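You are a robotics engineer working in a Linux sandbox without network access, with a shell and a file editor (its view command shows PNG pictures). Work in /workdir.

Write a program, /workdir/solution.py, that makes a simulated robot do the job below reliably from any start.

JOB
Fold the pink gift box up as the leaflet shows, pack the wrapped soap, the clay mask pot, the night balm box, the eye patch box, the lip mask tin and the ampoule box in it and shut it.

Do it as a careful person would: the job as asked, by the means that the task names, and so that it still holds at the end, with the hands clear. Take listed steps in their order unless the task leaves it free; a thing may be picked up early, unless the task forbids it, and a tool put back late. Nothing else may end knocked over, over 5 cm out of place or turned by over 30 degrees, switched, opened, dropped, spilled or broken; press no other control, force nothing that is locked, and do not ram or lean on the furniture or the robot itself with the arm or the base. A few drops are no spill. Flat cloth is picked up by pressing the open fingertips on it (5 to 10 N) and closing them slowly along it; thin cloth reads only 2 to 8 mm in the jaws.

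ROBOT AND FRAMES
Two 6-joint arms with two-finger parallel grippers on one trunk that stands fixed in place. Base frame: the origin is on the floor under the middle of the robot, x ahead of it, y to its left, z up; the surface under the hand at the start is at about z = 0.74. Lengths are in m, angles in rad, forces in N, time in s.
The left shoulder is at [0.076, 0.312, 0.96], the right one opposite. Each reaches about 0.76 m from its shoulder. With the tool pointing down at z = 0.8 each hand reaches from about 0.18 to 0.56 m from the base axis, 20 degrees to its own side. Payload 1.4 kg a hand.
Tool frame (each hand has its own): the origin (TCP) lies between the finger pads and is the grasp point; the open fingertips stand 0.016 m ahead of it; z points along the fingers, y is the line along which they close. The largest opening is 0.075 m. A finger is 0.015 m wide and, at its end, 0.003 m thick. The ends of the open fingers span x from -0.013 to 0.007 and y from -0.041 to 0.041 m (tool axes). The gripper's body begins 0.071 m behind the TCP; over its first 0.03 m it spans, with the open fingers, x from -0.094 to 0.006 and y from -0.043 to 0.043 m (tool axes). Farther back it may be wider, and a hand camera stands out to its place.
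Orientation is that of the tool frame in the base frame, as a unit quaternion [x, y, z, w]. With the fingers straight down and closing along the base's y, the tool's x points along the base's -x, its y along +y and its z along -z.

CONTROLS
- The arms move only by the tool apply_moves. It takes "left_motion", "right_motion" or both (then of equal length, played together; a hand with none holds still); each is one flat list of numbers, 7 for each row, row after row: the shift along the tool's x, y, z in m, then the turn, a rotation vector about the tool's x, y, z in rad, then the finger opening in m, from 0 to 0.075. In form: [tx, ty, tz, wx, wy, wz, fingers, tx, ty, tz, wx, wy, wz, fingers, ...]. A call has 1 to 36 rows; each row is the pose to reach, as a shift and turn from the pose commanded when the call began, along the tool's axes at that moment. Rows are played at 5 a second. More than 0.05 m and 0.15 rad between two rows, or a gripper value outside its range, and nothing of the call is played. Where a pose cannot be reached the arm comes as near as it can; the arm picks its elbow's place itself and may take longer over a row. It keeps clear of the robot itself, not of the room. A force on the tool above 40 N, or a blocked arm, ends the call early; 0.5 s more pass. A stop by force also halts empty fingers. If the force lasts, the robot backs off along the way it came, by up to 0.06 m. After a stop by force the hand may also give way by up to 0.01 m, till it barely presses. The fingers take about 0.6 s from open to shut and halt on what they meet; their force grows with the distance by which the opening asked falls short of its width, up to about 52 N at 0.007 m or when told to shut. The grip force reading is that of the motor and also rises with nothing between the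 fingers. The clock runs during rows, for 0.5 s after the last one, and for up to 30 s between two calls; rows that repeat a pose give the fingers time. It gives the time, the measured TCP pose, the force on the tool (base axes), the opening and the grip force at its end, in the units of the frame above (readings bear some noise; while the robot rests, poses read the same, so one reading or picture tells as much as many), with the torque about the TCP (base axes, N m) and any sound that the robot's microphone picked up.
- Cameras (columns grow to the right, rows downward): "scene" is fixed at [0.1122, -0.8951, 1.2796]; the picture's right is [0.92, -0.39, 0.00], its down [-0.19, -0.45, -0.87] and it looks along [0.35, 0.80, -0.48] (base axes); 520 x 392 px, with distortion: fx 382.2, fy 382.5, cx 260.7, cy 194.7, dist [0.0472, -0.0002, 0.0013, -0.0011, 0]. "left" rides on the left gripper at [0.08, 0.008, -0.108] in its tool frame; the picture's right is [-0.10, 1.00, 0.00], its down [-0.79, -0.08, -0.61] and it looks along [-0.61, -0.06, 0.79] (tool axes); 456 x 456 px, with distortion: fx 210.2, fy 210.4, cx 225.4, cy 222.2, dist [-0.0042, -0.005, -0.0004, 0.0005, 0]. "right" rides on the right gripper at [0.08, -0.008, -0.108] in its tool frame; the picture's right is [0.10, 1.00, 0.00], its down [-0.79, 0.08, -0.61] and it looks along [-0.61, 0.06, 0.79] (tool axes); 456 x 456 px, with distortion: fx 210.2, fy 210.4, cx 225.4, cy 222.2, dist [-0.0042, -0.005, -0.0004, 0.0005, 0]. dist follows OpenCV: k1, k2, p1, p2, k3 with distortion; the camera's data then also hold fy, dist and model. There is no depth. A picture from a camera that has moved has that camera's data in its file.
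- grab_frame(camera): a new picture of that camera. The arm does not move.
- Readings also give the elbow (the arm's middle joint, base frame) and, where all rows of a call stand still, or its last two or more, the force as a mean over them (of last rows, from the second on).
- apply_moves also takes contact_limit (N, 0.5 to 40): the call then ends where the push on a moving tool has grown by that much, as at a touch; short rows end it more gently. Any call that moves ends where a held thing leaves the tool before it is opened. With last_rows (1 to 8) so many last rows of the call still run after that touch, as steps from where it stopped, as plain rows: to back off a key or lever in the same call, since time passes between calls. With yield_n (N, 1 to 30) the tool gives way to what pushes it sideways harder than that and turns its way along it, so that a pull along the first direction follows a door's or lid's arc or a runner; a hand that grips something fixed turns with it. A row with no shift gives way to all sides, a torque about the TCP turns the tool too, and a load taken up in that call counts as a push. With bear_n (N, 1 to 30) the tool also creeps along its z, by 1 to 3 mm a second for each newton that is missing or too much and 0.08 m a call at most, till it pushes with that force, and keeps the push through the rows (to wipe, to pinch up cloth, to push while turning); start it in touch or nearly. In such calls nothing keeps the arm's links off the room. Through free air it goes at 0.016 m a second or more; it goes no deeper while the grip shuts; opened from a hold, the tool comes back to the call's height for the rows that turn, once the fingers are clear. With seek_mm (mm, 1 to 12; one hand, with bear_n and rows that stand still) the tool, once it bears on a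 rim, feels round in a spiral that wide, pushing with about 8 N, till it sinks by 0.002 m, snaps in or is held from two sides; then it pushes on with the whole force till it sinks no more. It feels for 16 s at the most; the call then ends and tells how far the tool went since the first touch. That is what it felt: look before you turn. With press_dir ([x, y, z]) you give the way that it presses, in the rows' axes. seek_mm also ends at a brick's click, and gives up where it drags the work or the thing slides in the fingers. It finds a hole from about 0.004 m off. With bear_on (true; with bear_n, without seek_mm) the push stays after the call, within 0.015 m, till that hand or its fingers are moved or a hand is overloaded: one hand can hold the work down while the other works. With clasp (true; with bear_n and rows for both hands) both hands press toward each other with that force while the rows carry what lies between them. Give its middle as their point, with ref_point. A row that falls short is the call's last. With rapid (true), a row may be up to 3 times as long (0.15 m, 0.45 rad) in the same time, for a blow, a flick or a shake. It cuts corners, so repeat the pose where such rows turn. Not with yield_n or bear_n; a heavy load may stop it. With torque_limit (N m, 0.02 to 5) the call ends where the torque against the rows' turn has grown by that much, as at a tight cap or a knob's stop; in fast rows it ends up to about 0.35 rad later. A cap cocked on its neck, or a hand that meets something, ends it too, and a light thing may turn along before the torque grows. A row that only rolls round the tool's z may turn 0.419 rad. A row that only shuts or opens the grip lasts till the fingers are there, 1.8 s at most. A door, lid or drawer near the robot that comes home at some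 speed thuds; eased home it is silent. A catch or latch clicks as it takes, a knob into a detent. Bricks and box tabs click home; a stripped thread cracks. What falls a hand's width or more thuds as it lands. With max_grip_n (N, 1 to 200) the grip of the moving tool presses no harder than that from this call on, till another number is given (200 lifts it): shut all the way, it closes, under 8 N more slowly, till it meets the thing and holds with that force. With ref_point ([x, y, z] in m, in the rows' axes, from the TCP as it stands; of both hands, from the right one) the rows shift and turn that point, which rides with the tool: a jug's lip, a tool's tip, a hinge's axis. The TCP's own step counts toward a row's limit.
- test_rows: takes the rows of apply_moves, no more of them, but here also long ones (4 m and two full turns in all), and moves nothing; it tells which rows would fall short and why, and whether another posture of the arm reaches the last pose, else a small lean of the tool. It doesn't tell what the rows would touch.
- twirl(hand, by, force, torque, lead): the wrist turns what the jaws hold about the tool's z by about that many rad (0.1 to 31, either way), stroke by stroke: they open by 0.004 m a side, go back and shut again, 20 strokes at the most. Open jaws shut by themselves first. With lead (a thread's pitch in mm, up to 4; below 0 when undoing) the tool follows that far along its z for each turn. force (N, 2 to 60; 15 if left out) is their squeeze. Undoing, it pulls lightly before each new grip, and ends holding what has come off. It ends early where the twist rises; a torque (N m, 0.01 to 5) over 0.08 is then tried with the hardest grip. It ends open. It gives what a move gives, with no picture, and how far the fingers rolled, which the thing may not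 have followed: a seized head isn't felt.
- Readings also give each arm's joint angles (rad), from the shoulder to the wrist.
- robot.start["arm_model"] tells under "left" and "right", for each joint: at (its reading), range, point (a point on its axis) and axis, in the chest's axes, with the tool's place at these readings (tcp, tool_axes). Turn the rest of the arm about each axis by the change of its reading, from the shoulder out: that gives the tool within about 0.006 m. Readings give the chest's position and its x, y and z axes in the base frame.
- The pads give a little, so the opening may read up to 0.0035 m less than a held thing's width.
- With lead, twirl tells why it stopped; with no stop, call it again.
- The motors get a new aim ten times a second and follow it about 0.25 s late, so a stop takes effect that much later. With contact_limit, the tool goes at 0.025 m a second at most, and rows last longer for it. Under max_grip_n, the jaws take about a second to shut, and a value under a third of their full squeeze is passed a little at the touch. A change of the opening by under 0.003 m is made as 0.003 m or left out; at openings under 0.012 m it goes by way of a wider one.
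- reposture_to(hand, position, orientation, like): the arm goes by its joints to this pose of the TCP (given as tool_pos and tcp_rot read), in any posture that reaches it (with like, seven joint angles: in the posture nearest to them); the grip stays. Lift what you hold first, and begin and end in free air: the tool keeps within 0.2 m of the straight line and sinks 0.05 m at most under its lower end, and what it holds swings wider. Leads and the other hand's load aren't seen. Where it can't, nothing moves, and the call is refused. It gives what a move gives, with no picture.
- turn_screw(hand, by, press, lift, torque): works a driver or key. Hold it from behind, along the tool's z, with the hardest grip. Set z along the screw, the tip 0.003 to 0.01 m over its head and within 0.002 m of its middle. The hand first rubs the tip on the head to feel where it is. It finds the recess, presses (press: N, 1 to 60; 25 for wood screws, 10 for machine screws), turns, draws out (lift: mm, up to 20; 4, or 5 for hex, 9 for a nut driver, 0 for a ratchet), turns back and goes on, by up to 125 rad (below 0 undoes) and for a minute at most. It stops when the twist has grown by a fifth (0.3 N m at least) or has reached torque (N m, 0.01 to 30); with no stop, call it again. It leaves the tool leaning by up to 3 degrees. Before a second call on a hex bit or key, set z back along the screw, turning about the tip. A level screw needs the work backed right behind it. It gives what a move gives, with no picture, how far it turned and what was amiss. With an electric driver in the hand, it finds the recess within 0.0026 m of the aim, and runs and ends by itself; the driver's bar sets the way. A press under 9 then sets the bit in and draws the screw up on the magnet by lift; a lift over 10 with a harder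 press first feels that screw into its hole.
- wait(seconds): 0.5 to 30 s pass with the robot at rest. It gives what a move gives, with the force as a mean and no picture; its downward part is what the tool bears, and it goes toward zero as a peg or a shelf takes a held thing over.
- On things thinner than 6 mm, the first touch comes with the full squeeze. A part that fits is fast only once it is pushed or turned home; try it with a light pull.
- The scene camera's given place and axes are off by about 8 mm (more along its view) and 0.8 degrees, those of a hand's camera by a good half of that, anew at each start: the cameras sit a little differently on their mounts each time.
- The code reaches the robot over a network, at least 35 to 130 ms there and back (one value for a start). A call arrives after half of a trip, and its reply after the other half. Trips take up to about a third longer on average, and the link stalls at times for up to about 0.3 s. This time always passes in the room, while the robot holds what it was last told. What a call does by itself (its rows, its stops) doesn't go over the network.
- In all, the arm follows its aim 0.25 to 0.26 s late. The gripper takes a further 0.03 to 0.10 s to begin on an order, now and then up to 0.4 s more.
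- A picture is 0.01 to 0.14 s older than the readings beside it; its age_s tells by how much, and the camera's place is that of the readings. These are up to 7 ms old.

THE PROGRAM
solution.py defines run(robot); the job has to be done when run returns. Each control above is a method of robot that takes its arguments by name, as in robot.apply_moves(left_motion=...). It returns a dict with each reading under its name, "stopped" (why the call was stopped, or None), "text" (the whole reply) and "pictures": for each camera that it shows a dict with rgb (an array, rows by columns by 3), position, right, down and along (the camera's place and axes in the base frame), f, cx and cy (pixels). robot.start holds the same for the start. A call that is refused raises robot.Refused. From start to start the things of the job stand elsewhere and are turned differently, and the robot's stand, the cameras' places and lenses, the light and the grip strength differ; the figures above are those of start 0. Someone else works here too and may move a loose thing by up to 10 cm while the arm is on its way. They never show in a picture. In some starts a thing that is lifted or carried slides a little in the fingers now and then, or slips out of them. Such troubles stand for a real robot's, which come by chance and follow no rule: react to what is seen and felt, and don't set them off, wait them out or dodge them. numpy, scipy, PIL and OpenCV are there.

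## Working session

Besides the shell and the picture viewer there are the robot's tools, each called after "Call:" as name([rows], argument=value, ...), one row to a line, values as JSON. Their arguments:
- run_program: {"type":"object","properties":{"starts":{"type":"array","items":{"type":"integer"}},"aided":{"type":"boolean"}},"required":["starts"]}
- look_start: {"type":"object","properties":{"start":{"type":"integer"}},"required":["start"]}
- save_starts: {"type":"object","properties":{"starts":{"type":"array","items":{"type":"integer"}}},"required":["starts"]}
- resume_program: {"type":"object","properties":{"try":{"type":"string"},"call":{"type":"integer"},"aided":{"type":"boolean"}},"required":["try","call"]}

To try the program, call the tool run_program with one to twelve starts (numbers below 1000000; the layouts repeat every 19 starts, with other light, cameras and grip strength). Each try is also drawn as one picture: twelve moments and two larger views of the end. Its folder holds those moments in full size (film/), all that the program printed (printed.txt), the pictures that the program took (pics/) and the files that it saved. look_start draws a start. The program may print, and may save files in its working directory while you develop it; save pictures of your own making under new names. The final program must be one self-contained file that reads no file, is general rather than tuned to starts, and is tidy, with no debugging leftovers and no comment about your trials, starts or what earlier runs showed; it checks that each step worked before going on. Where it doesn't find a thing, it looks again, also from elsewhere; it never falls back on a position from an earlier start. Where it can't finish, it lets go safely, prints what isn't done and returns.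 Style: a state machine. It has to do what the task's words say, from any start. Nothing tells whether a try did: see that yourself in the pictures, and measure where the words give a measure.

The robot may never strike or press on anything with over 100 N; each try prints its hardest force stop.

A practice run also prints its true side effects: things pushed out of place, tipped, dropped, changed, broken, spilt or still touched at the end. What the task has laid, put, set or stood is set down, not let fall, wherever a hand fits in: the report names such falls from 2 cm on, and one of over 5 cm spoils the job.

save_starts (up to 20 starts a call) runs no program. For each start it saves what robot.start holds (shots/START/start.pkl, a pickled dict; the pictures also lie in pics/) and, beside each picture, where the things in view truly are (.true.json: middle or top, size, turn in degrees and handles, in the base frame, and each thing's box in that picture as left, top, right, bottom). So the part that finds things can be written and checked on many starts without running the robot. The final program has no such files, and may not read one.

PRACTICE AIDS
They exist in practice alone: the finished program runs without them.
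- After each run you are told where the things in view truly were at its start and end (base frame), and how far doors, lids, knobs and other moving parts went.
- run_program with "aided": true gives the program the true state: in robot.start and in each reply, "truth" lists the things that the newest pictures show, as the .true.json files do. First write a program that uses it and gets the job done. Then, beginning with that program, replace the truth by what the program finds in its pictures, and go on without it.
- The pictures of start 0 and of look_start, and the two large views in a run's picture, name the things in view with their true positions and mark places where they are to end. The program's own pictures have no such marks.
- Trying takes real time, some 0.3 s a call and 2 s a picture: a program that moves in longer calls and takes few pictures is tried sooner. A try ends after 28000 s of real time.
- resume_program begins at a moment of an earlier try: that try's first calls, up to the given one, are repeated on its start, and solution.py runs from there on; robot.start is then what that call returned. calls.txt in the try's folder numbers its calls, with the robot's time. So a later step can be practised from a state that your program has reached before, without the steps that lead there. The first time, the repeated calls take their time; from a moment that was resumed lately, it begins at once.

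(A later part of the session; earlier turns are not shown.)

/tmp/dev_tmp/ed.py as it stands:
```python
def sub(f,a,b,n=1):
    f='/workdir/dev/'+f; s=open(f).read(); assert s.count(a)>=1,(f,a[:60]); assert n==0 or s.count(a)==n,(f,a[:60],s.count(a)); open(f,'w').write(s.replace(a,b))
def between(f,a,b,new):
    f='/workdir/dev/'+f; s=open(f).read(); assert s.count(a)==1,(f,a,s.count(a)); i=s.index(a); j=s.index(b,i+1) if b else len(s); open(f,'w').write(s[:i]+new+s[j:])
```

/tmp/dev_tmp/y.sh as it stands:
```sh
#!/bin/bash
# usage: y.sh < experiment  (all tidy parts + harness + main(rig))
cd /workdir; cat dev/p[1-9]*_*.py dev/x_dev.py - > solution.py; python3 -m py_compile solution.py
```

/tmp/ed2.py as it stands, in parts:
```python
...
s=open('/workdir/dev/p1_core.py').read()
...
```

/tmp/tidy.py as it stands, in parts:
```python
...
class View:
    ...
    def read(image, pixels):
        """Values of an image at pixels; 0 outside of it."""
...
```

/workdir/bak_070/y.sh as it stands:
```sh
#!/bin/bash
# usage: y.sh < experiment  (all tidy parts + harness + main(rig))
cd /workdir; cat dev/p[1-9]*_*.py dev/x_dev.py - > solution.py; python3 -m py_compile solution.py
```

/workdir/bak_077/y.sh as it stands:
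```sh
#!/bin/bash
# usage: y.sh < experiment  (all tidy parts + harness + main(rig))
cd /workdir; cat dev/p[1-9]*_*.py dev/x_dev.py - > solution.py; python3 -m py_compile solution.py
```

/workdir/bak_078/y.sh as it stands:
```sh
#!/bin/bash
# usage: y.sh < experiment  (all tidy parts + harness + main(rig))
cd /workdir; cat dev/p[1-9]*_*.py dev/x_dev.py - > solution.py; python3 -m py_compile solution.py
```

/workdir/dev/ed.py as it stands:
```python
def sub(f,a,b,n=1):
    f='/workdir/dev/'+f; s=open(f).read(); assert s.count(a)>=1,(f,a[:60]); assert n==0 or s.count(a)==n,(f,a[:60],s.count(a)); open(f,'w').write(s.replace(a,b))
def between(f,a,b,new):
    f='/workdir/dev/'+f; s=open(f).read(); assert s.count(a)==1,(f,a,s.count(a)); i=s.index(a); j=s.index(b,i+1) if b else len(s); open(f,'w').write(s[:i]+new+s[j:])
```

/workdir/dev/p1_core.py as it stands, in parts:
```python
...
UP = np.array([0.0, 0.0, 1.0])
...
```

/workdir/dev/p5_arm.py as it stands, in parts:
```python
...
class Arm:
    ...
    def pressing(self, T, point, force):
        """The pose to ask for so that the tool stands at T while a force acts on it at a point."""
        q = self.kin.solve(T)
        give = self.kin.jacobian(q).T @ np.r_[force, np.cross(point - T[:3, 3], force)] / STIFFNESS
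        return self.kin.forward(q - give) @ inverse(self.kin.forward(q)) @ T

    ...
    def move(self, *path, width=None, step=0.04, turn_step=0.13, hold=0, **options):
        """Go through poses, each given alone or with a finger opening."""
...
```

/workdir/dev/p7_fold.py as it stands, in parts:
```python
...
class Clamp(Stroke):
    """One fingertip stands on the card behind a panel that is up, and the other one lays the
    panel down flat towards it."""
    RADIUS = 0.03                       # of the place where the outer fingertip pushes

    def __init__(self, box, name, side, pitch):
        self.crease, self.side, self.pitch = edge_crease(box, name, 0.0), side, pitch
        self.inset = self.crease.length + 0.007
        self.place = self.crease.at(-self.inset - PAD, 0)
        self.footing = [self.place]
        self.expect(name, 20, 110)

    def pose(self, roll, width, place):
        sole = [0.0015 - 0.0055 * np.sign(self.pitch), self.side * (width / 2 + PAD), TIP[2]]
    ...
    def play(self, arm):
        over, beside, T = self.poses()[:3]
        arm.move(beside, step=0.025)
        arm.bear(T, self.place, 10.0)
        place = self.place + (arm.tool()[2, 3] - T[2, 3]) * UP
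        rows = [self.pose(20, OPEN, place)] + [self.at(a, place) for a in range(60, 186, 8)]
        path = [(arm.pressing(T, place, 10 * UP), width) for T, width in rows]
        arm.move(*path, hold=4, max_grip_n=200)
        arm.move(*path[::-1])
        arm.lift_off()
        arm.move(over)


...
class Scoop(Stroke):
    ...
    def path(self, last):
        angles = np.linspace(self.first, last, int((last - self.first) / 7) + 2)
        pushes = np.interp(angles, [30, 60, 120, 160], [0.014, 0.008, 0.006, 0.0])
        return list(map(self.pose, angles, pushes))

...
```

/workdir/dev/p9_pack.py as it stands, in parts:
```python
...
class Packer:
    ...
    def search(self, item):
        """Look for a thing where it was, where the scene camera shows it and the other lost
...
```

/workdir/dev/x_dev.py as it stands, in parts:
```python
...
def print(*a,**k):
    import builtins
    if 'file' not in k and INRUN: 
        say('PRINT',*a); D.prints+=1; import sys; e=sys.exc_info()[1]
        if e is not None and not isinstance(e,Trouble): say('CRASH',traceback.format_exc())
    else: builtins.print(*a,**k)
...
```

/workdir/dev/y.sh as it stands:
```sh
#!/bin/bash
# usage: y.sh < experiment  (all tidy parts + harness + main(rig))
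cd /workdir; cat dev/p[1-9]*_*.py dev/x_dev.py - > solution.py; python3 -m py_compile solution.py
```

View /tmp/b.png

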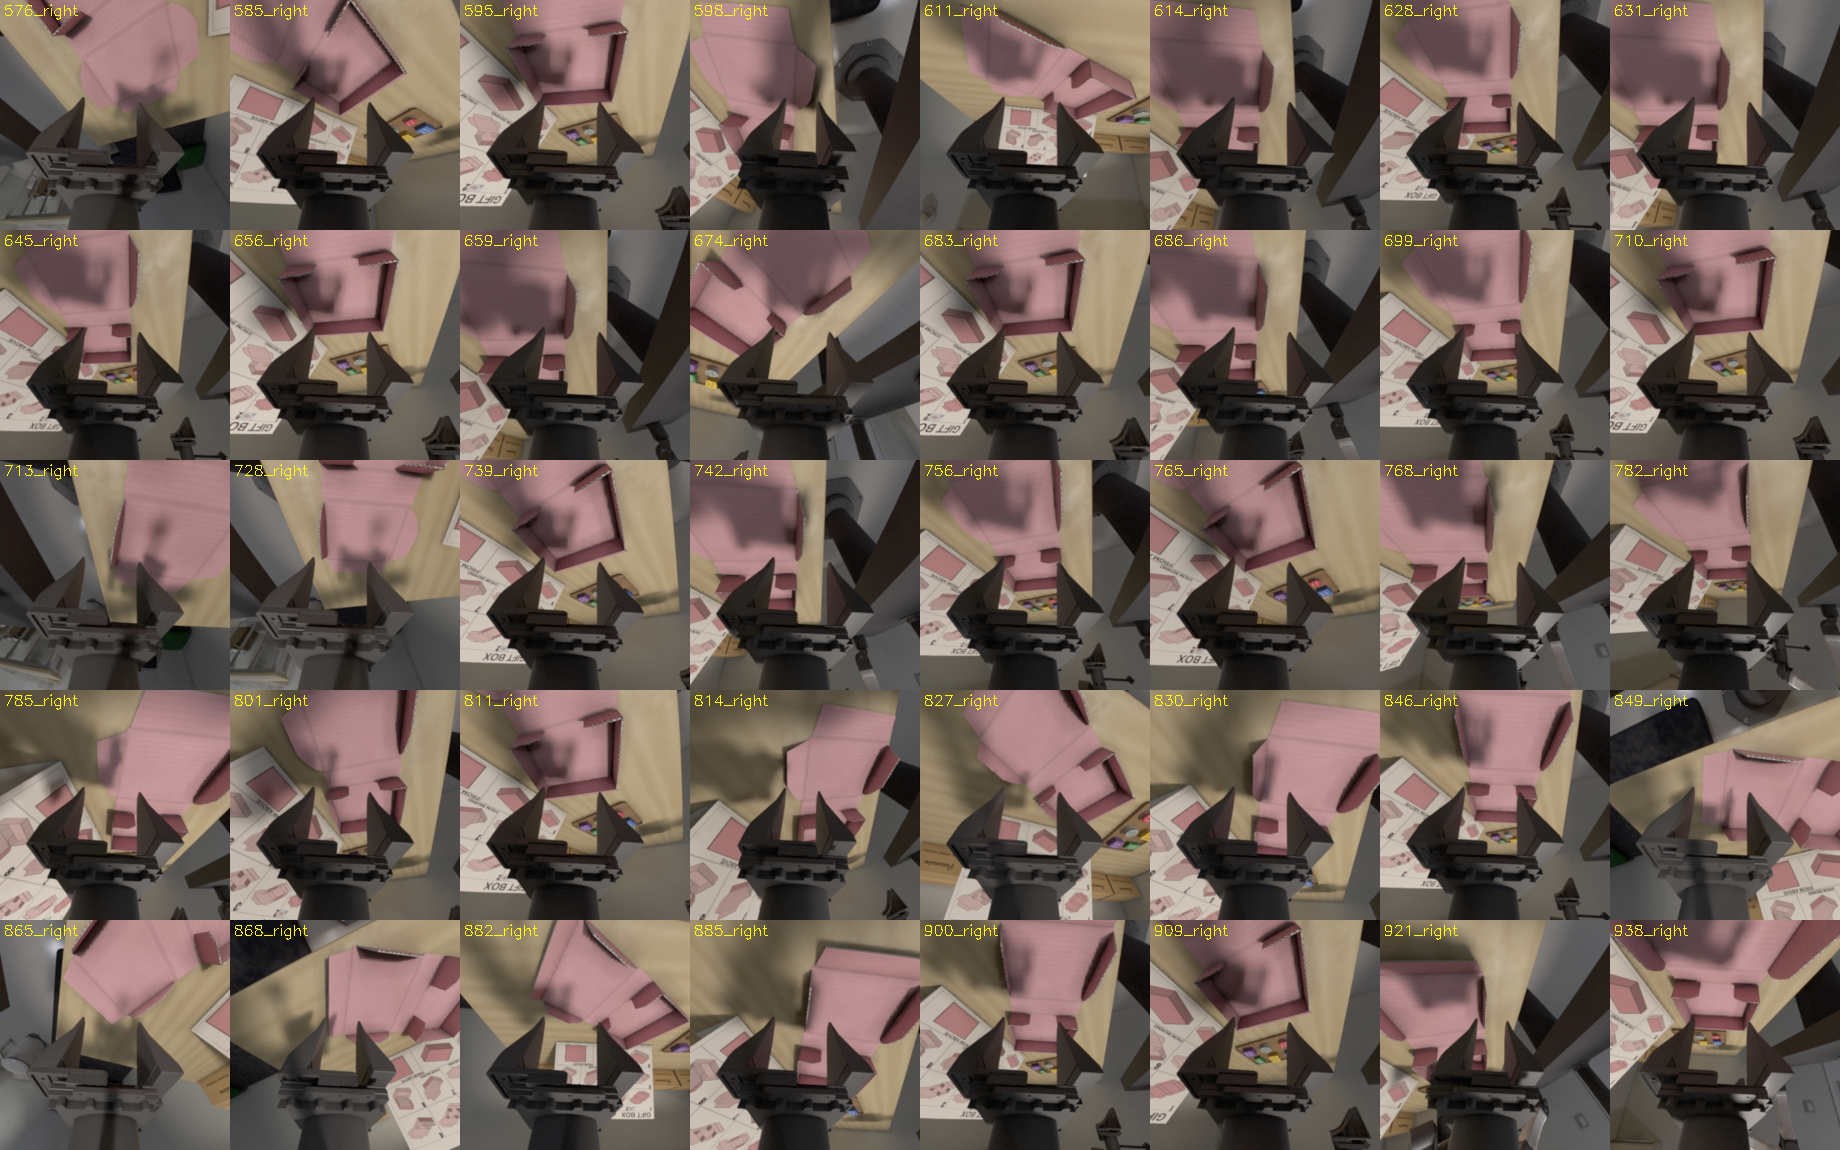

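```bash
cd /workdir; echo "MAXFAIL=3" | dev/y.sh; python3 /tmp/taps.py | tail -70
```

```text
077 0 N C63>141>79(81) C79>163>91(94) S90 | F C70>110>70(70) C70>172>95(97) S95
077 1 N C64>172>92(95) S92 | F C70>172>94(96) S91
077 10 N C70>172>95(98) | F C71>172>94(96)
077 11 N C70>172>94(97) S94 | F C70>172>94(97) S92
077 12 N C63>125>73(74) C73>150>83(85) C83>172>95(98) S92 | F C70>172>94(97) S93
077 13 N C69>172>94(97) S94 | F C70>172>94(98) S92
077 2 N C70>143>80(83) C80>172>95(98) S95 | F C70>172>95(97) S92
077 3 N C64>95>66(68) C66>148>83(84) C83>161>91(93) S91 | F C69>172>94(98) S90
077 5 N C70>156>87(91) C87>172>97(107) S89 | F C70>172>95(98) S92
077 6 N C70>172>93(95) S92 | F C70>172>94(97) S88
077 8 N C70>172>94(98) S94 | F C70>172>95(100) S92
077 9 N C63>146>83(84) C83>172>96(98) S89 | F C70>172>94(98) S91
078 21 N C69>153>86(89) C86>172>96(99) S90 | F C70>132>77(77) C77>172>94(97) S92
078 22 N C70>172>94(97) S93 | F C70>172>94(97) S90
078 23 N C63>118>73(76) C73>110>74(77) C74>162>89(94) S89 | F C69>172>94(96) S92
078 26 N C64>172>92(94) S91 | F C71>172>94(98) S92
078 27 N C64>146>82(85) C82>172>95(99) S95 | F C71>172>94(97) S94
078 30 N C64>98>65(66) C65>100>66(67) C66>92>66(68) C66>85>66(68) C66>94>66(68) C66>92>66(67) C66>100>67(67) C67>99>68(69) C68>94>68(69) C68>100>69(71) C69>95>69(71) C69>116>73(74) C73>125>75(76) C75>124>76(78) C76>138>78(81) C78>172>94(98) | F C68>90>68(68) C68>90>68(68) C68>90>68(68) C68>88>68(69) C68>89>68(69) C68>93>68(68) C68>93>69(69) C69>92>73(74) C73>96>73(73) C73>96>75(76) C75>157>89(92)
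078 31 N C70>152>85(89) C85>172>95(98) S94 | F C70>172>95(97) S87
078 33 N C69>140>79(82) C79>155>88(91) S88 | F C71>172>94(97) S92
078 34 N C63>99>68(69) C68>150>84(86) C84>172>95(98) S92 | F C70>172>94(97) S86
078 35 N C69>172>95(98) S89 | F C71>172>95(98) S91
078 36 N C70>172>94(97) S94 | F C70>156>88(90) C85>114>88(88) S88
078 37 N C70>172>93(96) S92 | F C70>172>95(98) S91
079 38 N C63>142>79(81) C79>172>94(97) S94 | F C71>172>93(96) S91
079 39 N C70>103>73(76) C73>97>73(76) C73>142>81(84) C81>169>95(99) S95 | F C70>172>93(93) S87
079 40 N C64>138>78(81) C78>143>82(85) C82>164>93(96) S92 | F C71>172>93(96) S90
079 43 N C69>172>94(98) S94 | F C70>172>94(98) S92
079 44 N C70>105>70(71) C70>137>78(80) C78>167>92(95) S92 | F C71>109>71(72) C71>105>75(76) C75>172>94(96) S87
079 45 N C69>172>94(97) S94 | F C70>172>95(98) S91
079 46 N C69>172>93(96) S93 | F C71>172>94(96) S92
079 47 N C64>97>68(69) C68>145>81(82) C81>152>88(89) C88>172>96(100) S95 | F C71>172>95(97) S92
079 48 N C70>102>72(75) C72>172>93(97) S93 | F C71>172>94(96) S92
079 49 N C69>172>94(97) S94 | F C70>172>95(98) S88
079 51 N C64>143>81(82) C81>172>96(98) S95 | F C71>172>94(97) S89
079 53 N C64>117>72(73) C72>122>76(77) C76>172>94(96) | F C72>97>74(75) C74>172>94(97)
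080 39 N C64>138>77(81) C77>123>78(82) C78>154>87(91) C87>172>97(100) T96>97>97(98) S97 | F C71>141>80(83) C80>172>95(98) T95>95>95(97) S95
080 44 N C70>158>87(90) C87>172>97(100) T93>97>97(100) S97 | F C70>172>95(97) T94>95>95(97) S95
080 49 N C69>172>94(97) T94>94>94(95) S94 | F C70>172>95(98) T95>95>95(97) S95
080 53 N C64>98>68(69) C68>146>82(83) C82>172>94(97) C94>163>94(98) T94>95>95(96) S95 | F C71>97>72(73) C72>141>81(82) C81>172>96(99) T95>96>96(98) S96
080 54 N C70>172>94(97) C94>172>99(99) T99>99>99(101) S99 | F C70>172>94(97) T94>94>94(96) S94
080 55 N C64>98>67(68) C67>140>78(79) C78>161>90(93) C90>172>98(101) T86>98>98(99) S98 T97>97>97(105) | F C71>146>83(85) C83>172>96(98) T96>96>96(97) S96
080 56 N C70>167>91(95) C91>172>98(102) T98>98>98(102) S98 | F C70>172>95(98) T95>95>95(99) S95
080 57 N C64>100>68(69) C68>85>74(74) C74>143>82(84) C82>172>95(102) T95>95>95(96) S95 | F C71>172>94(97) T94>94>94(96) S94
080 58 N C69>172>94(97) T92>94>94(95) S94 | F C70>162>90(93) C90>172>98(102) T98>98>98(101) S98
080 59 N C69>96>70(72) C70>172>94(97) T94>94>94(96) S94 | F C71>172>94(96) T94>95>95(96) S94
080 61 N C68>172>94(97) C94>172>99(105) T99>99>99(101) S99 | F C70>157>88(91) C88>172>97(101) T96>97>97(100) S97
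080 65 N C70>172>94(97) T94>94>94(97) S94 | F C70>172>94(97) T94>94>94(105) S94
087 78 N C69>154>87(90) C87>156>90(93) C90>144>90(93) C90>146>90(93) S90 | F C70>172>94(96) S94
087 80 N C64>143>82(85) C82>172>96(99) T84>96>96(99) S96 | F C70>172>95(98) S95
```

Call:
run_program(starts=[97], aided=true)

```text
start 97: the program ran to its end; ended at 1755 s after 1095 calls; force stops 0; side effects: none; picture: runs/093_start97/film.png
truly, at the start (base frame, m): pink gift box middle [0.385, -0.135, 0.741], turned 151.0 degrees; wrapped soap middle [0.51, 0.266, 0.755], turned -89.0 degrees; pink gift box inside top [0.384, -0.136, 0.742], turned 151.0 degrees; clay mask pot middle [0.519, 0.176, 0.755], turned -72.0 degrees; night balm box middle [0.598, 0.184, 0.755], turned -90.0 degrees; eye patch box middle [0.43, 0.258, 0.754], turned -80.0 degrees; lip mask tin middle [0.439, 0.168, 0.753], turned -93.0 degrees; ampoule box middle [0.59, 0.274, 0.753], turned -81.0 degrees; pink gift box right side middle [0.278, -0.076, 0.741], turned to 0.0 degrees (shut 90.0, open 0.0); pink gift box right front ear middle [0.327, 0.013, 0.741], turned to -0.0 degrees (shut 90.0, open 0.0); pink gift box right back ear middle [0.23, -0.164, 0.741], turned to 0.0 degrees (shut 90.0, open 0.0); pink gift box front wall middle [0.433, -0.047, 0.741], turned to -0.0 degrees (shut 90.0, open 0.0); pink gift box wall top middle [0.447, -0.022, 0.741], turned to -0.0 degrees (shut 90.0, open 0.0); pink gift box back wall middle [0.336, -0.223, 0.741], turned to -0.0 degrees (shut 90.0, open 0.0); pink gift box inner wall middle [0.46, 0.003, 0.741], turned to -0.0 degrees (shut 90.0, open 0.0); goods tray middle [0.514, 0.221, 0.747], turned -84.0 degrees
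truly, at the end (base frame, m): pink gift box middle [0.332, -0.042, 0.741], turned -169.0 degrees; pink gift box back wall middle [0.346, -0.116, 0.767], turned to 87.8 degrees (shut 90.0, open 0.0); goods tray middle [0.514, 0.221, 0.747], turned -84.0 degrees; pink gift box right lid wing middle [0.242, -0.061, 0.77], turned to 91.0 degrees (shut 90.0, open 0.0); pink gift box right side middle [0.238, -0.059, 0.767], turned to 91.4 degrees (shut 90.0, open 0.0); pink gift box lid middle [0.333, -0.047, 0.79], turned to 94.4 degrees (shut 90.0, open 0.0); pink gift box wall top middle [0.318, 0.03, 0.793], turned to 87.7 degrees (shut 90.0, open 0.0); pink gift box front wall middle [0.318, 0.032, 0.767], turned to 89.5 degrees (shut 90.0, open 0.0); pink gift box inner wall middle [0.319, 0.027, 0.768], turned to 91.5 degrees (shut 90.0, open 0.0); pink gift box lid flap middle [0.32, 0.023, 0.765], turned to 85.5 degrees (shut 90.0, open 0.0); pink gift box left side middle [0.426, -0.024, 0.767], turned to 90.8 degrees (shut 90.0, open 0.0)
truly, parts that move: pink gift box right side turns from 90 (shut) to 0 (open) degrees: 0 at the start, 0 to 158.8 on the way, 91.4 at the end; pink gift box right front ear turns from 90 (shut) to 0 (open) degrees: -0 at the start, -46 to 142.1 on the way, 89.6 at the end; pink gift box right back ear turns from 90 (shut) to 0 (open) degrees: 0 at the start, -46.4 to 172 on the way, 89.6 at the end; pink gift box front wall turns from 90 (shut) to 0 (open) degrees: -0 at the start, -1.7 to 90.8 on the way, 89.5 at the end; pink gift box wall top turns from 90 (shut) to 0 (open) degrees: -0 at the start, -2.1 to 89.6 on the way, 87.7 at the end; pink gift box back wall turns from 90 (shut) to 0 (open) degrees: -0 at the start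, -2 to 90.5 on the way, 87.8 at the end; pink gift box inner wall turns from 90 (shut) to 0 (open) degrees: -0 at the start, -0.1 to 156.4 on the way, 91.5 at the end; pink gift box left side turns from 90 (shut) to 0 (open) degrees: -0 at the start, -0 to 152.1 on the way, 90.8 at the end
```

```bash
cd /workdir; cp bak_089/solution_tidy.py solution.py; d=$(ls -d runs/09*_start97 | tail -1); echo $d; grep -E "STROKE|LOOK|PRINT|STOP|END|FIN" $d/log.txt | sed -n '/Claw \[.near wing/,$p' | awk '!(/STROKE/ && $0==p){print} {p=$0}' | sed -E 's/ (near|far|front|top|inner|nfe|ffe|nbe|fbe) [0-9]+\/[0-9-]+\??//g' | cut -c1-140 | head -90
```

```text
runs/093_start97
#491 STROKE Claw ['near wing'] (1, 8, 40, 1.15)
#494 STROKE Claw ['near wing'] (1, 8, 40, 1.15)
#511 LOOK good True 0.75 at 0.417 -0.109 -4 err [ 0.   3.5 -0.8] nw 10/10 fw 3/0 0.3s
#511 STROKE Claw ['near wing'] (1, 8, 40, 1.15)
#514 STROKE Claw ['near wing'] (1, 8, 40, 1.15)
#528 LOOK good True 0.68 at 0.417 -0.108 -2 err [-1.2  3.9 -0.5] nw 28/29 fw 3/0 0.4s
#528 STROKE Pinch ['near wing'] (1, 0, 136)
#531 STROKE Pinch ['near wing'] (1, 0, 136)
#545 LOOK good True 0.79 at 0.413 -0.105 -1 err [3.1 3.9 0. ] nw 74/70 fw 3/0 0.7s
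#545 STROKE Clamp ['near wing'] (-1, 0)
#548 STROKE Clamp ['near wing'] (-1, 0)
#561 LOOK good True 0.80 at 0.427 -0.103 0 err [-0.6  5.7 -0.7] nw 73/70 fw 3/0 0.6s
#561 STROKE Clamp ['near wing'] (-1, 0)
#564 STROKE Clamp ['near wing'] (-1, 0)
#578 LOOK good True 0.85 at 0.443 -0.103 2 err [-0.9  5.1 -0.5] nw 73/71 fw 3/0 0.6s
#578 STROKE Clamp ['near wing'] (-1, 0)
#581 STROKE Clamp ['near wing'] (-1, 0)
#595 LOOK good True 0.84 at 0.461 -0.102 2 err [ 0.3  5.  -0.3] nw 76/74 0.6s
#605 LOOK good True 0.82 at 0.433 -0.100 2 err [-0.3  7.7 -0.1] nw 76/74? fw 3/0? 0.2s
#605 STROKE Clamp ['near wing'] (-1, 12)
#608 STROKE Clamp ['near wing'] (-1, 12)
#615 STOP stopped in row 21 (right hand): the held thing left the tool; the commanded pose is now the measured one
#623 LOOK good True 0.85 at 0.453 -0.100 2 err [-1.2  6.2  0.1] nw 81/78 fw 3/0 0.6s
#633 LOOK good True 0.83 at 0.428 -0.100 2 err [-0.1  6.6 -0.7] nw 80/78? fw 3/0? 0.2s
#633 STROKE Clamp ['near wing'] (1, 0)
#636 STROKE Clamp ['near wing'] (1, 0)
#650 LOOK good True 0.79 at 0.436 -0.101 5 err [-2.1  5.5 -0.3] nw 81/78 fw 3/0 0.6s
#659 LOOK good True 0.79 at 0.409 -0.099 5 err [-0.2  7.6 -0. ] nw 81/78? fw 3/0? 0.2s
#659 STROKE Clamp ['near wing'] (-1, 0)
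#662 STROKE Clamp ['near wing'] (-1, 0)
#675 LOOK good True 0.84 at 0.415 -0.099 5 err [ 0.5  5.8 -0.7] nw 84/81 fw 3/0 0.7s
#685 LOOK good True 0.81 at 0.390 -0.095 5 err [-0.5  7.9 -0.7] nw 84/81? fw 3/0? 0.2s
#685 STROKE Clamp ['near wing'] (-1, 0)
#688 STROKE Clamp ['near wing'] (-1, 0)
#702 LOOK good True 0.82 at 0.395 -0.095 6 err [ 0.   5.8 -0.3] nw 87/84 fw 3/0 0.8s
#712 LOOK good True 0.80 at 0.369 -0.092 6 err [-0.2  8.2 -0. ] nw 86/84? fw 3/0? 0.2s
#712 STROKE Clamp ['near wing'] (1, -12)
#715 STROKE Clamp ['near wing'] (1, -12)
#730 LOOK good True 0.77 at 0.384 -0.094 7 err [-1.4  3.9 -0.3] nw 87/84 fw 3/0 0.6s
#739 LOOK good True 0.83 at 0.355 -0.093 6 err [-1.1  6.8 -0.6] nw 87/84 fw 3/0? 0.2s
#739 STROKE Clamp ['near wing'] (-1, 0)
#742 STROKE Clamp ['near wing'] (-1, 0)
#757 LOOK good True 0.84 at 0.374 -0.091 7 err [-0.2  5.2 -0.6] nw 86/84 fw 3/0 0.7s
#766 LOOK good True 0.82 at 0.341 -0.091 8 err [-0.9  8.7 -0.2] nw 86/84? fw 3/0? 0.2s
#766 STROKE Clamp ['near wing'] (-1, 12)
#769 STROKE Clamp ['near wing'] (-1, 12)
#783 LOOK good True 0.85 at 0.344 -0.092 8 err [0.7 7.1 0.2] nw 94/91 fw 3/0 0.8s
#783 STROKE Claw ['far wing'] (1, 8, 40, 1.15)
#786 STROKE Claw ['far wing'] (1, 8, 40, 1.15)
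#802 LOOK good True 0.76 at 0.342 -0.090 9 err [ 1.   5.8 -0.3] nw 90/91 fw 23/18 0.5s
#802 STROKE Pinch ['far wing'] (1, 0, 136)
#805 STROKE Pinch ['far wing'] (1, 0, 136)
#813 PRINT fold the lid's wings and flap: the right hand was stopped: out of reach
#825 LOOK good True 0.78 at 0.364 -0.089 9 err [ 1.9  4.8 -0.3] nw 90/91 fw 75/71 0.8s
#825 STROKE Clamp ['far wing'] (1, 0)
#828 STROKE Clamp ['far wing'] (1, 0)
#841 LOOK good True 0.74 at 0.370 -0.090 9 err [0.3 5.4 0. ] nw 89/91 fw 99/94 0.7s
#841 STROKE Claw ['flap'] (1, 8, 40, 1.15)
#844 STROKE Claw ['flap'] (1, 8, 40, 1.15)
#859 LOOK good True 0.77 at 0.373 -0.090 7 err [ 1.1  3.4 -0.5] flap 20/26 nw 94/91 fw 96/94 0.5s
#859 STROKE Pinch ['flap'] (1, 0, 108)
#862 STROKE Pinch ['flap'] (1, 0, 108)
#873 LOOK good True 0.78 at 0.377 -0.088 7 err [ 0.   3.1 -0.6] flap 53/54 nw 94/91 fw 95/94 0.8s
#873 STROKE Clamp ['far wing'] (1, 0)
#876 STROKE Clamp ['far wing'] (1, 0)
#891 LOOK good True 0.80 at 0.388 -0.088 7 err [ 0.2  5.3 -0.2] flap 53/54 nw 94/91 fw 102/99 0.7s
#891 STROKE Hoist ['back', 'lid'] ('near wing', 12, 82)
#903 STROKE Hoist ['back', 'lid'] ('near wing', 12, 82)
#918 LOOK good True 0.78 at 0.392 -0.087 10 err [-0.1  9.  -0.2] back 25/26 flap 51/49 nw 91/91 fw 101/99 1.0s
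#995 LOOK good True 0.68 at 0.334 -0.048 11 err [ 0.5  4.2 -0.4] back 25/26 flap 52/49 nw 91/91? fw 101/99? 0.2s
#1051 STROKE Shut ['back', 'lid'] (1, 0)
#1056 STROKE Shut ['back', 'lid'] (1, 0)
#1083 STOP stopped in row 3 (right hand): the held thing left the tool; the commanded pose is now the measured one
#1091 LOOK BAD True 0.89 at 0.331 -0.035 11 err [-1.5  9.  -0.4] back 87/88 lid 94/94 flap 19/86 nw 91/91 fw 101/99? 2.0s
#1095 PRINT The box is packed and shut.
#1095 FIN t=1755 [332 -42 0 y11 t0] near=91 far=91 front=90 top=88 inner=92 back=88 lid=94 flap=86 nw=91
```

```bash
cd /workdir
cmp solution.py bak_089/solution_tidy.py; sed -n '/^#548 /,/^#595 /p;/^#769 /,/^#783 /p;/^#828 /,/^#841 /p' runs/093_start97/log.txt | grep -E "play|bear|keep|lift_off|GLANCE" | sed -E 's/ (near|far|front|top|inner|nfe|ffe|nbe|fbe)[ =][0-9]+(\/[0-9-]+\??)?//g' | cut -c1-150; sed -n '/def pressing/,/def lift_off/p' dev/p5_arm.py
```

```text
#548 GLANCE good True 0.67 at 0.408 -0.105 -1 err [-1.8  4.   0.2] nw 73/70 fw 3/0 0.1s
#549   play<perform r tip [ 308 -314   17] err [-4  0  0] w 75.1 g 0 F [ 1 -1  3] [410 -107 0 y-1 t0] nw=70
#550   touch<bear r tip [ 328 -313   15] err [ 2  2 -2] w 75.1 g 0 F [-3 -1  2] [410 -107 0 y-1 t0] nw=70
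#552   touch<bear r tip [ 324 -314    8] err [-2  0  1] w 75.1 g 0 F [0 1 2] [410 -107 0 y-1 t0] nw=70
#553   touch<bear r tip [ 324 -315    7] err [-2  0  1] w 75.1 g 0 F [-2  1  4] [410 -107 0 y-1 t0] nw=70
#554   bear<play r tip [ 323 -313    5] err [ 5 -6  4] w 74.8 g 0 F [ 0  0 13] [410 -107 0 y-1 t0] nw=70
#555   play<perform r tip [ 334 -314    1] err [-11  -7   6] w 21.5 g 4 F [-1  3 20] [413 -105 0 y1 t0] nw=98
#556   play<perform r tip [ 321 -313   15] err [-8 -6  8] w 74.2 g 0 F [ 3  0 11] [428 -107 0 y1 t0] nw=70
#557   lift_off<play r tip [ 322 -314   26] err [ 1 -1 -4] w 74.5 g 0 F [ 0  0 -3] [428 -107 0 y1 t0] nw=70
#558   play<perform r tip [ 309 -314   84] err [-3  0 -2] w 74.5 g 0 F [ 1 -1  0] [428 -107 0 y1 t0] nw=70
#564 GLANCE good True 0.73 at 0.428 -0.106 -0 err [-0.3  2.9 -1. ] nw 72/70 0.1s
#565   play<perform r tip [ 332 -317   18] err [-3  0  1] w 74.5 g 0 F [-1  0  2] [428 -107 0 y1 t0] nw=70
#566   touch<bear r tip [ 351 -316   16] err [ 2  0 -2] w 74.5 g 0 F [-4  0  1] [428 -107 0 y1 t0] nw=70
#568   touch<bear r tip [ 346 -317    9] err [-2 -1  2] w 74.5 g 0 F [-1  0  2] [428 -107 0 y1 t0] nw=70
#569   touch<bear r tip [ 347 -317    6] err [-2 -1  1] w 74.5 g 0 F [-2  0  3] [428 -107 0 y1 t0] nw=70
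#570   touch<bear r tip [ 347 -318    6] err [-2 -1  3] w 74.5 g 0 F [-2  1  8] [428 -107 0 y1 t0] nw=70
#571   bear<play r tip [ 345 -316    5] err [ 5 -8  5] w 74.5 g 0 F [-1  1 14] [428 -107 0 y1 t0] nw=70
#572   play<perform r tip [ 353 -315    1] err [-13  -7   7] w 21.5 g 6 F [-1  1 21] [430 -105 0 y2 t0] nw=100
#573   play<perform r tip [ 342 -314   15] err [-9 -5  9] w 74.2 g 0 F [ 2  0 12] [444 -106 0 y2 t0] nw=71
#574   lift_off<play r tip [ 344 -315   26] err [ 2 -1 -4] w 74.5 g 0 F [ 0  0 -3] [444 -106 0 y2 t0] nw=71
#575   play<perform r tip [ 331 -316   84] err [-4  1 -3] w 74.5 g 0 F [ 2 -1 -1] [444 -106 0 y2 t0] nw=71
#581 GLANCE good True 0.75 at 0.444 -0.106 1 err [-0.2  2.4 -0.9] nw 73/71 0.1s
#582   play<perform r tip [ 355 -318   17] err [ 0 -1  0] w 74.5 g 0 F [-3  1  2] [444 -106 0 y2 t0] nw=71
#583   touch<bear r tip [ 372 -318   16] err [ 3  0 -1] w 74.5 g 0 F [-5  0  2] [444 -106 0 y2 t0] nw=71
#585   touch<bear r tip [ 366 -318    8] err [-3 -1  1] w 74.5 g 0 F [0 0 3] [444 -106 0 y2 t0] nw=71
#586   touch<bear r tip [ 367 -318    6] err [-2 -1  1] w 74.5 g 0 F [-4  0  4] [444 -106 0 y2 t0] nw=71
#587   touch<bear r tip [ 367 -318    6] err [-2 -1  3] w 74.5 g 0 F [-3  1  8] [444 -106 0 y2 t0] nw=71
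#588   bear<play r tip [ 366 -317    5] err [ 5 -7  5] w 74.5 g 0 F [ 2  2 15] [444 -106 0 y2 t0] nw=71
#589   play<perform r tip [ 369 -317    1] err [-17  -8   8] w 21.2 g 6 F [ 0  1 20] [443 -106 0 y2 t0] nw=121
#590   play<perform r tip [ 362 -316   15] err [-9 -6  9] w 74.5 g 0 F [ 3  1 14] [461 -105 0 y2 t0] nw=74
#591   lift_off<play r tip [ 363 -317   26] err [ 1 -1 -4] w 74.8 g 0 F [ 1  0 -3] [461 -105 0 y2 t0] nw=74
#592   play<perform r tip [ 351 -318   84] err [-4  0 -2] w 74.8 g 0 F [ 3  0 -1] [461 -105 0 y2 t0] nw=74
#769 GLANCE good True 0.80 at 0.342 -0.096 8 err [-0.7  4.3 -0.2] nw 86/84 0.1s
#770   play<perform r tip [ 273 -322   19] err [-6  1  1] w 74.5 g 0 F [0 2 2] [342 -98 0 y8 t0] nw=84
#771   touch<bear r tip [ 294 -318   16] err [ 1  2 -2] w 74.5 g 0 F [-4  0  2] [342 -98 0 y8 t0] nw=84
#774   touch<bear r tip [ 291 -322   10] err [-2 -1  2] w 74.5 g 0 F [0 1 4] [342 -98 0 y8 t0] nw=84
#775   bear<play r tip [ 288 -318    7] err [ 4 -9  5] w 74.5 g 0 F [2 0 3] [342 -97 0 y8 t0] nw=84
#776   bear<play r tip [ 288 -318    6] err [ 4 -9  4] w 74.2 g 0 F [-2 -1 14] [342 -97 0 y8 t0] nw=84
#777   play<perform r tip [ 304 -318    3] err [ -7 -13  10] w 23.8 g 20 F [ 1  8 32] [342 -97 0 y8 t0] nw=156
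#778   play<perform r tip [ 287 -320   16] err [ -7 -12  10] w 74.5 g 0 F [ 3  3 17] [343 -97 0 y8 t0] nw=91
#779   lift_off<play r tip [ 287 -321   28] err [ 1 -1 -3] w 75.1 g 0 F [ 0  0 -3] [343 -97 0 y8 t0] nw=91
#780   play<perform r tip [ 277 -322   84] err [-2  0 -2] w 75.1 g 0 F [4 0 0] [343 -97 0 y8 t0] nw=91
#828 GLANCE good True 0.74 at 0.365 -0.088 9 err [ 2.6  5.5 -0.3] nw 90/91 fw 73/71 0.2s
#829   play<perform r tip [ 486 -281   17] err [-3  1  0] w 74.8 g 0 F [-2 -1  2] [362 -92 0 y9 t0] flap=1 nw=91 fw=71
#830   touch<bear r tip [ 473 -283   14] err [-2  2 -3] w 74.8 g 0 F [ 6  0 -3] [362 -92 0 y9 t0] flap=1 nw=91 fw=71
#832   touch<bear r tip [ 476 -284   10] err [1 1 3] w 74.8 g 0 F [0 1 2] [362 -92 0 y9 t0] flap=1 nw=91 fw=71
#833   bear<play r tip [ 473 -282    6] err [ 5 -5  4] w 74.8 g 0 F [0 0 4] [362 -92 0 y9 t0] flap=1 nw=91 fw=71
#834   bear<play r tip [ 472 -282    5] err [ 5 -5  3] w 74.8 g 0 F [-2  0 10] [362 -92 0 y9 t0] flap=1 nw=91 fw=71
#835   play<perform r tip [ 459 -287    1] err [18 -6  9] w 21.2 g 3 F [-2  2 22] [371 -93 0 y9 t0] flap=1 nw=91 fw=172
#836   play<perform r tip [ 481 -282   14] err [23 -3 11] w 74.5 g 0 F [-4  0 17] [369 -93 0 y9 t0] flap=1 nw=91 fw=94
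#837   lift_off<play r tip [ 484 -282   26] err [ 3  0 -3] w 75.1 g 0 F [-1 -1 -3] [369 -93 0 y9 t0] flap=1 nw=91 fw=94
#838   play<perform r tip [ 508 -279   88] err [19  4  2] w 75.1 g 0 F [-5 -1  1] [369 -93 0 y9 t0] flap=1 nw=91 fw=94
    def pressing(self, T, point, force):
        """The pose to ask for so that the tool stands at T while a force acts on it at a point."""
        q = self.kin.solve(T)
        give = self.kin.jacobian(q).T @ np.r_[force, np.cross(point - T[:3, 3], force)] / STIFFNESS
        return self.kin.forward(q - give) @ inverse(self.kin.forward(q)) @ T

    def touch(self, T, force=7.0):
        """Come down to about a pose, till the fingers stand on what is there."""
        self.move(shifted(T, 0.011 * UP), step=0.022, hold=1)
        self.settle()
        free = self.get("force")[2]
        for depth in np.arange(-0.001, 0.012, 0.002):
            self.move(shifted(T, -depth * UP), step=0.006)
            if self.get("force")[2] - free > force:
                break

    def feel(self, point, height):
        """A point of the hand stands on something that high: learn from it how the arm is off."""
        T, gain = self.tool(), Estimate.arm_gain(self.kin.jacobian(self.joints()))
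        point = carry(T, point)
        miss = height - point[2] - FLEX * (self.get("force")[2] - 2)
        if abs(miss) < 0.008:
            slopes = gain[2] + np.cross(point - T[:3, 3], UP) @ gain[3:]
            self.rig.estimate.learn(self.hand, slopes, miss, 0.001)
            self.goal = self.tool() @ inverse(T) @ self.goal

    def bear(self, T, point, force):
        """Come down to about a pose, and press with that force on a point under the fingers."""
        self.touch(T, 5.0)
        sunk = (self.tool()[2, 3] - T[2, 3]) * UP
        self.move(self.pressing(shifted(T, sunk), point + sunk, force * UP), step=0.005, hold=1)
        for _ in range(3):
            if self.keep(None, force):
                break
            self.move(hold=1)

    def keep(self, T, force):
        """While pressing down, trim the aim towards that force and towards the place of a pose.
        It tells whether the force was right already."""
        softness = (self.kin.jacobian(self.joints())[2] ** 2 / STIFFNESS).sum() + FLEX
        missing = force + 2 - self.get("force")[2]          # the joints' friction reads as 2 N
        self.trim = self.trim - UP * np.clip(0.4 * missing * softness, -0.003, 0.003)
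        if T is not None:
            miss = (T[:3, 3] - self.tool()[:3, 3]) * [1, 1, 0]
            self.trim = self.trim + np.clip(0.7 * miss, -0.008, 0.008)
        return abs(missing) < 4.5

    def move(self, *path, width=None, step=0.04, turn_step=0.13, hold=0, **options):
        """Go through poses, each given alone or with a finger opening."""
        self.width = self.width if width is None else width
        stops = [(self.aim, self.width)]
        for item in path or [self.goal]:
            self.goal, self.width = item if isinstance(item, tuple) else (item, self.width)
            stops.append((self.motor_pose(self.goal), self.width))
        rows = rows_through(stops, step, turn_step) + stops[-1:] * hold
        while rows:
            rows = self.play(rows[:36], options) + rows[36:]

    def motor_pose(self, T):
        return twisted(T, np.r_[self.trim, 0, 0, 0] - self.error(self.kin.solve(T)), T[:3, 3])

    def motion(self, rows):
        back, flat = inverse(self.aim), []
        for T, width in rows:
            D = back @ T
            flat += [*D[:3, 3], *rot_log(D[:3, :3]), min(max(width, 0.0), OPEN)]
        return {self.hand + "_motion": [float(x) for x in flat]}

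    def play(self, rows, options):
        """It gives the rows that are still to be played. The robot also stops where a panel gives
        way under the fingers, and that is no reason to give up."""
        self.rig.call("apply_moves", **self.motion(rows), **options)
        self.aim, other = rows[-1][0], self.other
        stopped = self.rig.reading["stopped"] or ""
        if "left the tool" in stopped and not self.laden:
            self.restart()
            other.restart()
            other.move()
            rest = rows[int(re.search(r"\d+", stopped)[0]) - 1:] or rows[-1:]
            return rows_through([(self.aim, rest[0][1]), rest[0]], 0.02, 0.13) + rest[1:]
        if stopped or "out of reach" in self.rig.reading["text"]:
            for arm in (self, other) if stopped else [self]:
                arm.resume()
            kind = Slip if "left the tool" in stopped else Halt
            raise kind(f"the {self.hand} hand was stopped: {stopped or 'out of reach'}")
        return []

    def restart(self):
        """After a stop the robot's command is roughly where the hand has got to."""
        self.aim = self.read_pose()
        spread = lever(-self.aim[:3, 3])
        self.drift = 30 * spread @ AT_REST @ spread.T

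    def resume(self):
        """Go on from where the hand has stopped."""
        self.restart()
        self.goal, self.trim = self.tool(), np.zeros(3)

    def align(self):
        """At rest in free air, the hand shows where the robot's command is."""
        here, H = self.read_pose(), lever(self.aim[:3, 3])
        miss = np.r_[(here - self.aim)[:3, 3], rot_log(here[:3, :3] @ self.aim[:3, :3].T)]
        weight = np.linalg.inv(H @ self.drift @ H.T + AT_REST)
        if miss @ weight @ miss > 40:
            return self.restart()
        gain = self.drift @ H.T @ weight
        self.aim = twisted(self.aim, H @ gain @ miss, self.aim[:3, 3])
        self.drift = self.drift - gain @ H @ self.drift

    def settle(self, within=0.0015):
        """In free air, take out what the tool is off its goal."""
        for _ in range(2):
            miss = self.goal[:3, 3] - self.tool()[:3, 3]
            if np.linalg.norm(miss) > 0.02:
                goal = self.goal
                self.resume()
                self.move(goal, hold=1)
            elif np.linalg.norm(miss) > within:
                self.trim = self.trim + 0.8 * miss
                self.move(hold=1)

    def route(self, T, since=None):
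        """The way to a pose by the joints, no lower than its lower end where that can be."""
        since = self.goal if since is None else since
        start, end = self.kin.solve([since, T])
        lowest, path = min(since[2, 3], T[2, 3]), []
        for t in np.linspace(0, 1, int(np.abs(end - start).max() / 0.11) + 2)[1:]:
            between = self.kin.forward(start + t * (end - start))
            raised = shifted(between, UP * max(0.0, lowest - between[2, 3]))
            path.append(raised if self.reaches(raised) else between)
        return path

    def travel(self, T, width=None):
        self.trim = np.zeros(3)
        self.move(*self.route(T), width=width, step=0.048, turn_step=0.145, hold=1)
        for _ in range(2):
            if apart(self.tool(), T)[0] > 0.015:
                self.move(hold=3)
        self.align()

    @property
    def berth(self):
        """Where the hand waits, over its own base."""
        side = np.sign(self.kin.base[1])
        return tool_at([0.26, 0.38 * side, TABLE + 0.2], axes(-UP, [-1.0, 0.0, 0.0]))

    def lift_off(self):
```

```bash
cd /workdir; cat dev/at.sh; cat dev/keep.py; cat > /tmp/clamps.py <<'E'
import glob,re,sys,numpy as np
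rows=[]
for d in sorted(sum((glob.glob('/workdir/runs/%s_*'%p) for p in sys.argv[1:]),[])):
    try: L=open(d+'/log.txt').read().split('\n')
    except: continue
    for i,l in enumerate(L):
        m=re.search(r"STROKE Clamp \['(near|far) wing'\] \((-?\d+), (-?\d+)",l)
        if not m or 'GLANCE' not in L[i-1]: continue
        k=m[1][0]+'w'; S=[]
        for x in L[i+1:i+25]:
            if 'LOOK' in x: break
            g=re.search(r"   (\w+)<\w+ r tip \[(.*?)\] err \[(.*?)\] w ([\d.]+) g (\d+) F \[(.*?)\] \[(-?\d+) (-?\d+)",x)
            a=re.search(k+r'=(-?\d+)',x)
            if g: S.append((g[1],[int(v) for v in g[2].split()],[int(v) for v in g[3].split()],float(g[4]),int(g[5]),[int(v) for v in g[6].split()],int(g[7]),int(a[1]) if a else -1))
        b=[j for j,s in enumerate(S) if s[0]=='bear']
        if not b or len(S)<b[-1]+3: continue
        s0=S[b[-1]]; s1=min(S[b[-1]+1:],key=lambda s:s[3]); s2=S[-1]; sg=1 if k=='nw' else -1
        rows.append((k,int(m[2]),int(m[3]),s1[7],sg*(s1[1][0]-s0[1][0]),sg*(s1[6]-s0[6]),sg*(s2[6]-s1[6]),s0[5][2],s1[5][2],s1[4],s0[1][0],s0[1][1],s2[7]))
for k in('nw','fw'):
    for lo,hi in((0,110),(110,150),(150,170),(170,180)):
        r=np.array([x[1:] for x in rows if x[0]==k and lo<=x[3]<hi])
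        if len(r): print(k,lo,hi,'n',len(r),'side,pitch,max,hand in,box in,box after,F0,F1,grip,x,y,rest',r.mean(0).round(1))
if len(rows)<40:
    for r in rows: print(r)
E
python3 /tmp/clamps.py 077 078 079 080 087 093
```

```text
#!/bin/bash
# at.sh RUN FROM TO [regex]: the log between two calls
awk -v a=$2 -v b=$3 '{n=substr($1,2)+0} n>=a&&n<=b' /workdir/runs/$1/log.txt | sed -e 's/np\.\(int\|float\)64//g' -e 's/<perform//; s/<play//; s/ tip / /; s/\[ */[/g; s/  */ /g' -e 's/(the readings.*//' | grep -E "${4:-.}" | cut -c1-${W:-150}
#!/usr/bin/env python3
# keep.py RUN:CALL ...  (CALL a number or a state's name): saves the job's state for resume_program
import sys,pickle,re
for a in sys.argv[1:]:
    r,c=a.split(':'); L=pickle.load(open(f'/workdir/runs/{r}/log.pkl','rb'))
    if not c.isdigit(): c=re.search(r'#(\d+) TURN '+c,open(f'/workdir/runs/{r}/log.txt').read())[1]
    c=int(c); e=L[c]; assert 'state' in e
    pickle.dump({0:L[0],c:e},open('/workdir/states/%s.pkl'%r.split('_')[-1],'wb')); print(r,c,e['last']['time'])
nw 0 110 n 27 side,pitch,max,hand in,box in,box after,F0,F1,grip,x,y,rest [  -0.5    1.3   96.7   10.4    1.9   10.1   12.    20.6    4.   322.9
 -336.3   69.3]
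nw 110 150 n 35 side,pitch,max,hand in,box in,box after,F0,F1,grip,x,y,rest [  -0.5    2.7  135.     8.2    0.5    7.2   12.9   27.6   11.1  338.7
 -334.6   79.5]
nw 150 170 n 21 side,pitch,max,hand in,box in,box after,F0,F1,grip,x,y,rest [-3.000e-01  2.900e+00  1.582e+02  1.420e+01 -4.000e-01  1.100e+00
  1.310e+01  2.710e+01  1.580e+01  3.395e+02 -3.482e+02  8.900e+01]
nw 170 180 n 44 side,pitch,max,hand in,box in,box after,F0,F1,grip,x,y,rest [   0.    -1.1  172.    17.3   -0.7    0.7   13.3   21.7    8.8  343.9
 -375.1   94.8]
fw 0 110 n 14 side,pitch,max,hand in,box in,box after,F0,F1,grip,x,y,rest [-1.000e-01  0.000e+00  9.460e+01  1.410e+01  1.500e+00  9.100e+00
  1.170e+01  1.250e+01  3.100e+00  4.238e+02 -3.541e+02  7.070e+01]
fw 110 150 n 6 side,pitch,max,hand in,box in,box after,F0,F1,grip,x,y,rest [   0.7    0.   130.7   12.    -2.7    4.8   10.8   16.8    4.8  468.
 -317.2   79.8]
fw 150 170 n 4 side,pitch,max,hand in,box in,box after,F0,F1,grip,x,y,rest [   0.     3.   158.    17.8   -0.8    1.    11.8   19.5   12.   465.5
 -356.8   88.8]
fw 170 180 n 50 side,pitch,max,hand in,box in,box after,F0,F1,grip,x,y,rest [ 2.000e-01  0.000e+00  1.720e+02  1.620e+01 -5.500e+00  1.000e+00
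  1.040e+01  1.970e+01  3.400e+00  4.540e+02 -3.503e+02  9.460e+01]
```

```bash
cd /workdir; python3 - <<'E'
exec(open('/workdir/dev/ed.py').read())
sub('p7_fold.py','''        path = [(arm.pressing(T, place, 10 * UP), width) for T, width in rows]
        arm.move(*path, hold=4, max_grip_n=200)
        arm.move(*path[::-1])
''','''        lead = self.PUSH * self.crease.out
        arm.move(*[(arm.pressing(T, place, 10 * UP + lead * min(k / 4, 1)), width)
                   for k, (T, width) in enumerate(rows)], hold=4, max_grip_n=200)
        arm.move(*[(arm.pressing(T, place, 10 * UP), width) for T, width in rows[::-1]])
''')
sub('p7_fold.py','''    RADIUS = 0.03                       # of the place where the outer fingertip pushes
''','''    RADIUS = 0.03                       # of the place where the outer fingertip pushes
    PUSH = 5.0                          # inwards, so that the inner one doesn't slip on the card
''')
E
grep -E "TURN lid_tabs" runs/093_start97/log.txt | head -5; python3 dev/keep.py 093_start97:545 || true; echo "MAXFAIL=3; UNTIL='back_wall'" | dev/y.sh; grep -n "TURN lid_tabs" runs/078_start30/log.txt runs/079_start44/log.txt | head -12
```

```text
#491 TURN lid_tabs 0 t=806
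#507 TURN lid_tabs 1 t=827
#525 TURN lid_tabs 2 t=850
#541 TURN lid_tabs 3 t=878
#558 TURN lid_tabs 4 t=906
runs/078_start30/log.txt:521:#510 TURN lid_tabs 0 t=855
runs/078_start30/log.txt:537:#524 TURN lid_tabs 1 t=874
runs/078_start30/log.txt:563:#548 TURN lid_tabs 2 t=921
runs/078_start30/log.txt:581:#565 TURN lid_tabs 3 t=947
runs/078_start30/log.txt:600:#583 TURN lid_tabs 4 t=973
runs/078_start30/log.txt:629:#611 TURN lid_tabs 5 t=1015
runs/078_start30/log.txt:659:#640 TURN lid_tabs 6 t=1061
runs/078_start30/log.txt:689:#669 TURN lid_tabs 7 t=1106
runs/078_start30/log.txt:719:#698 TURN lid_tabs 8 t=1150
runs/078_start30/log.txt:749:#727 TURN lid_tabs 9 t=1202
runs/078_start30/log.txt:778:#755 TURN lid_tabs 10 t=1246
runs/078_start30/log.txt:811:#787 TURN lid_tabs 11 t=1294Traceback (most recent call last):
  File "/workdir/dev/keep.py", line 7, in <module>
    c=int(c); e=L[c]; assert 'state' in e
                             ^^^^^^^^^^^^
AssertionError
```

```bash
cd /workdir; python3 dev/keep.py 093_start97:541; grep -n "PUSH" dev/p7_fold.py; echo "MAXFAIL=3; UNTIL='back_wall'" | dev/y.sh
```

```text
093_start97 541 878.4
225:    PUSH = 5.0                          # inwards, so that the inner one doesn't slip on the card
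257:        lead = self.PUSH * self.crease.out
```

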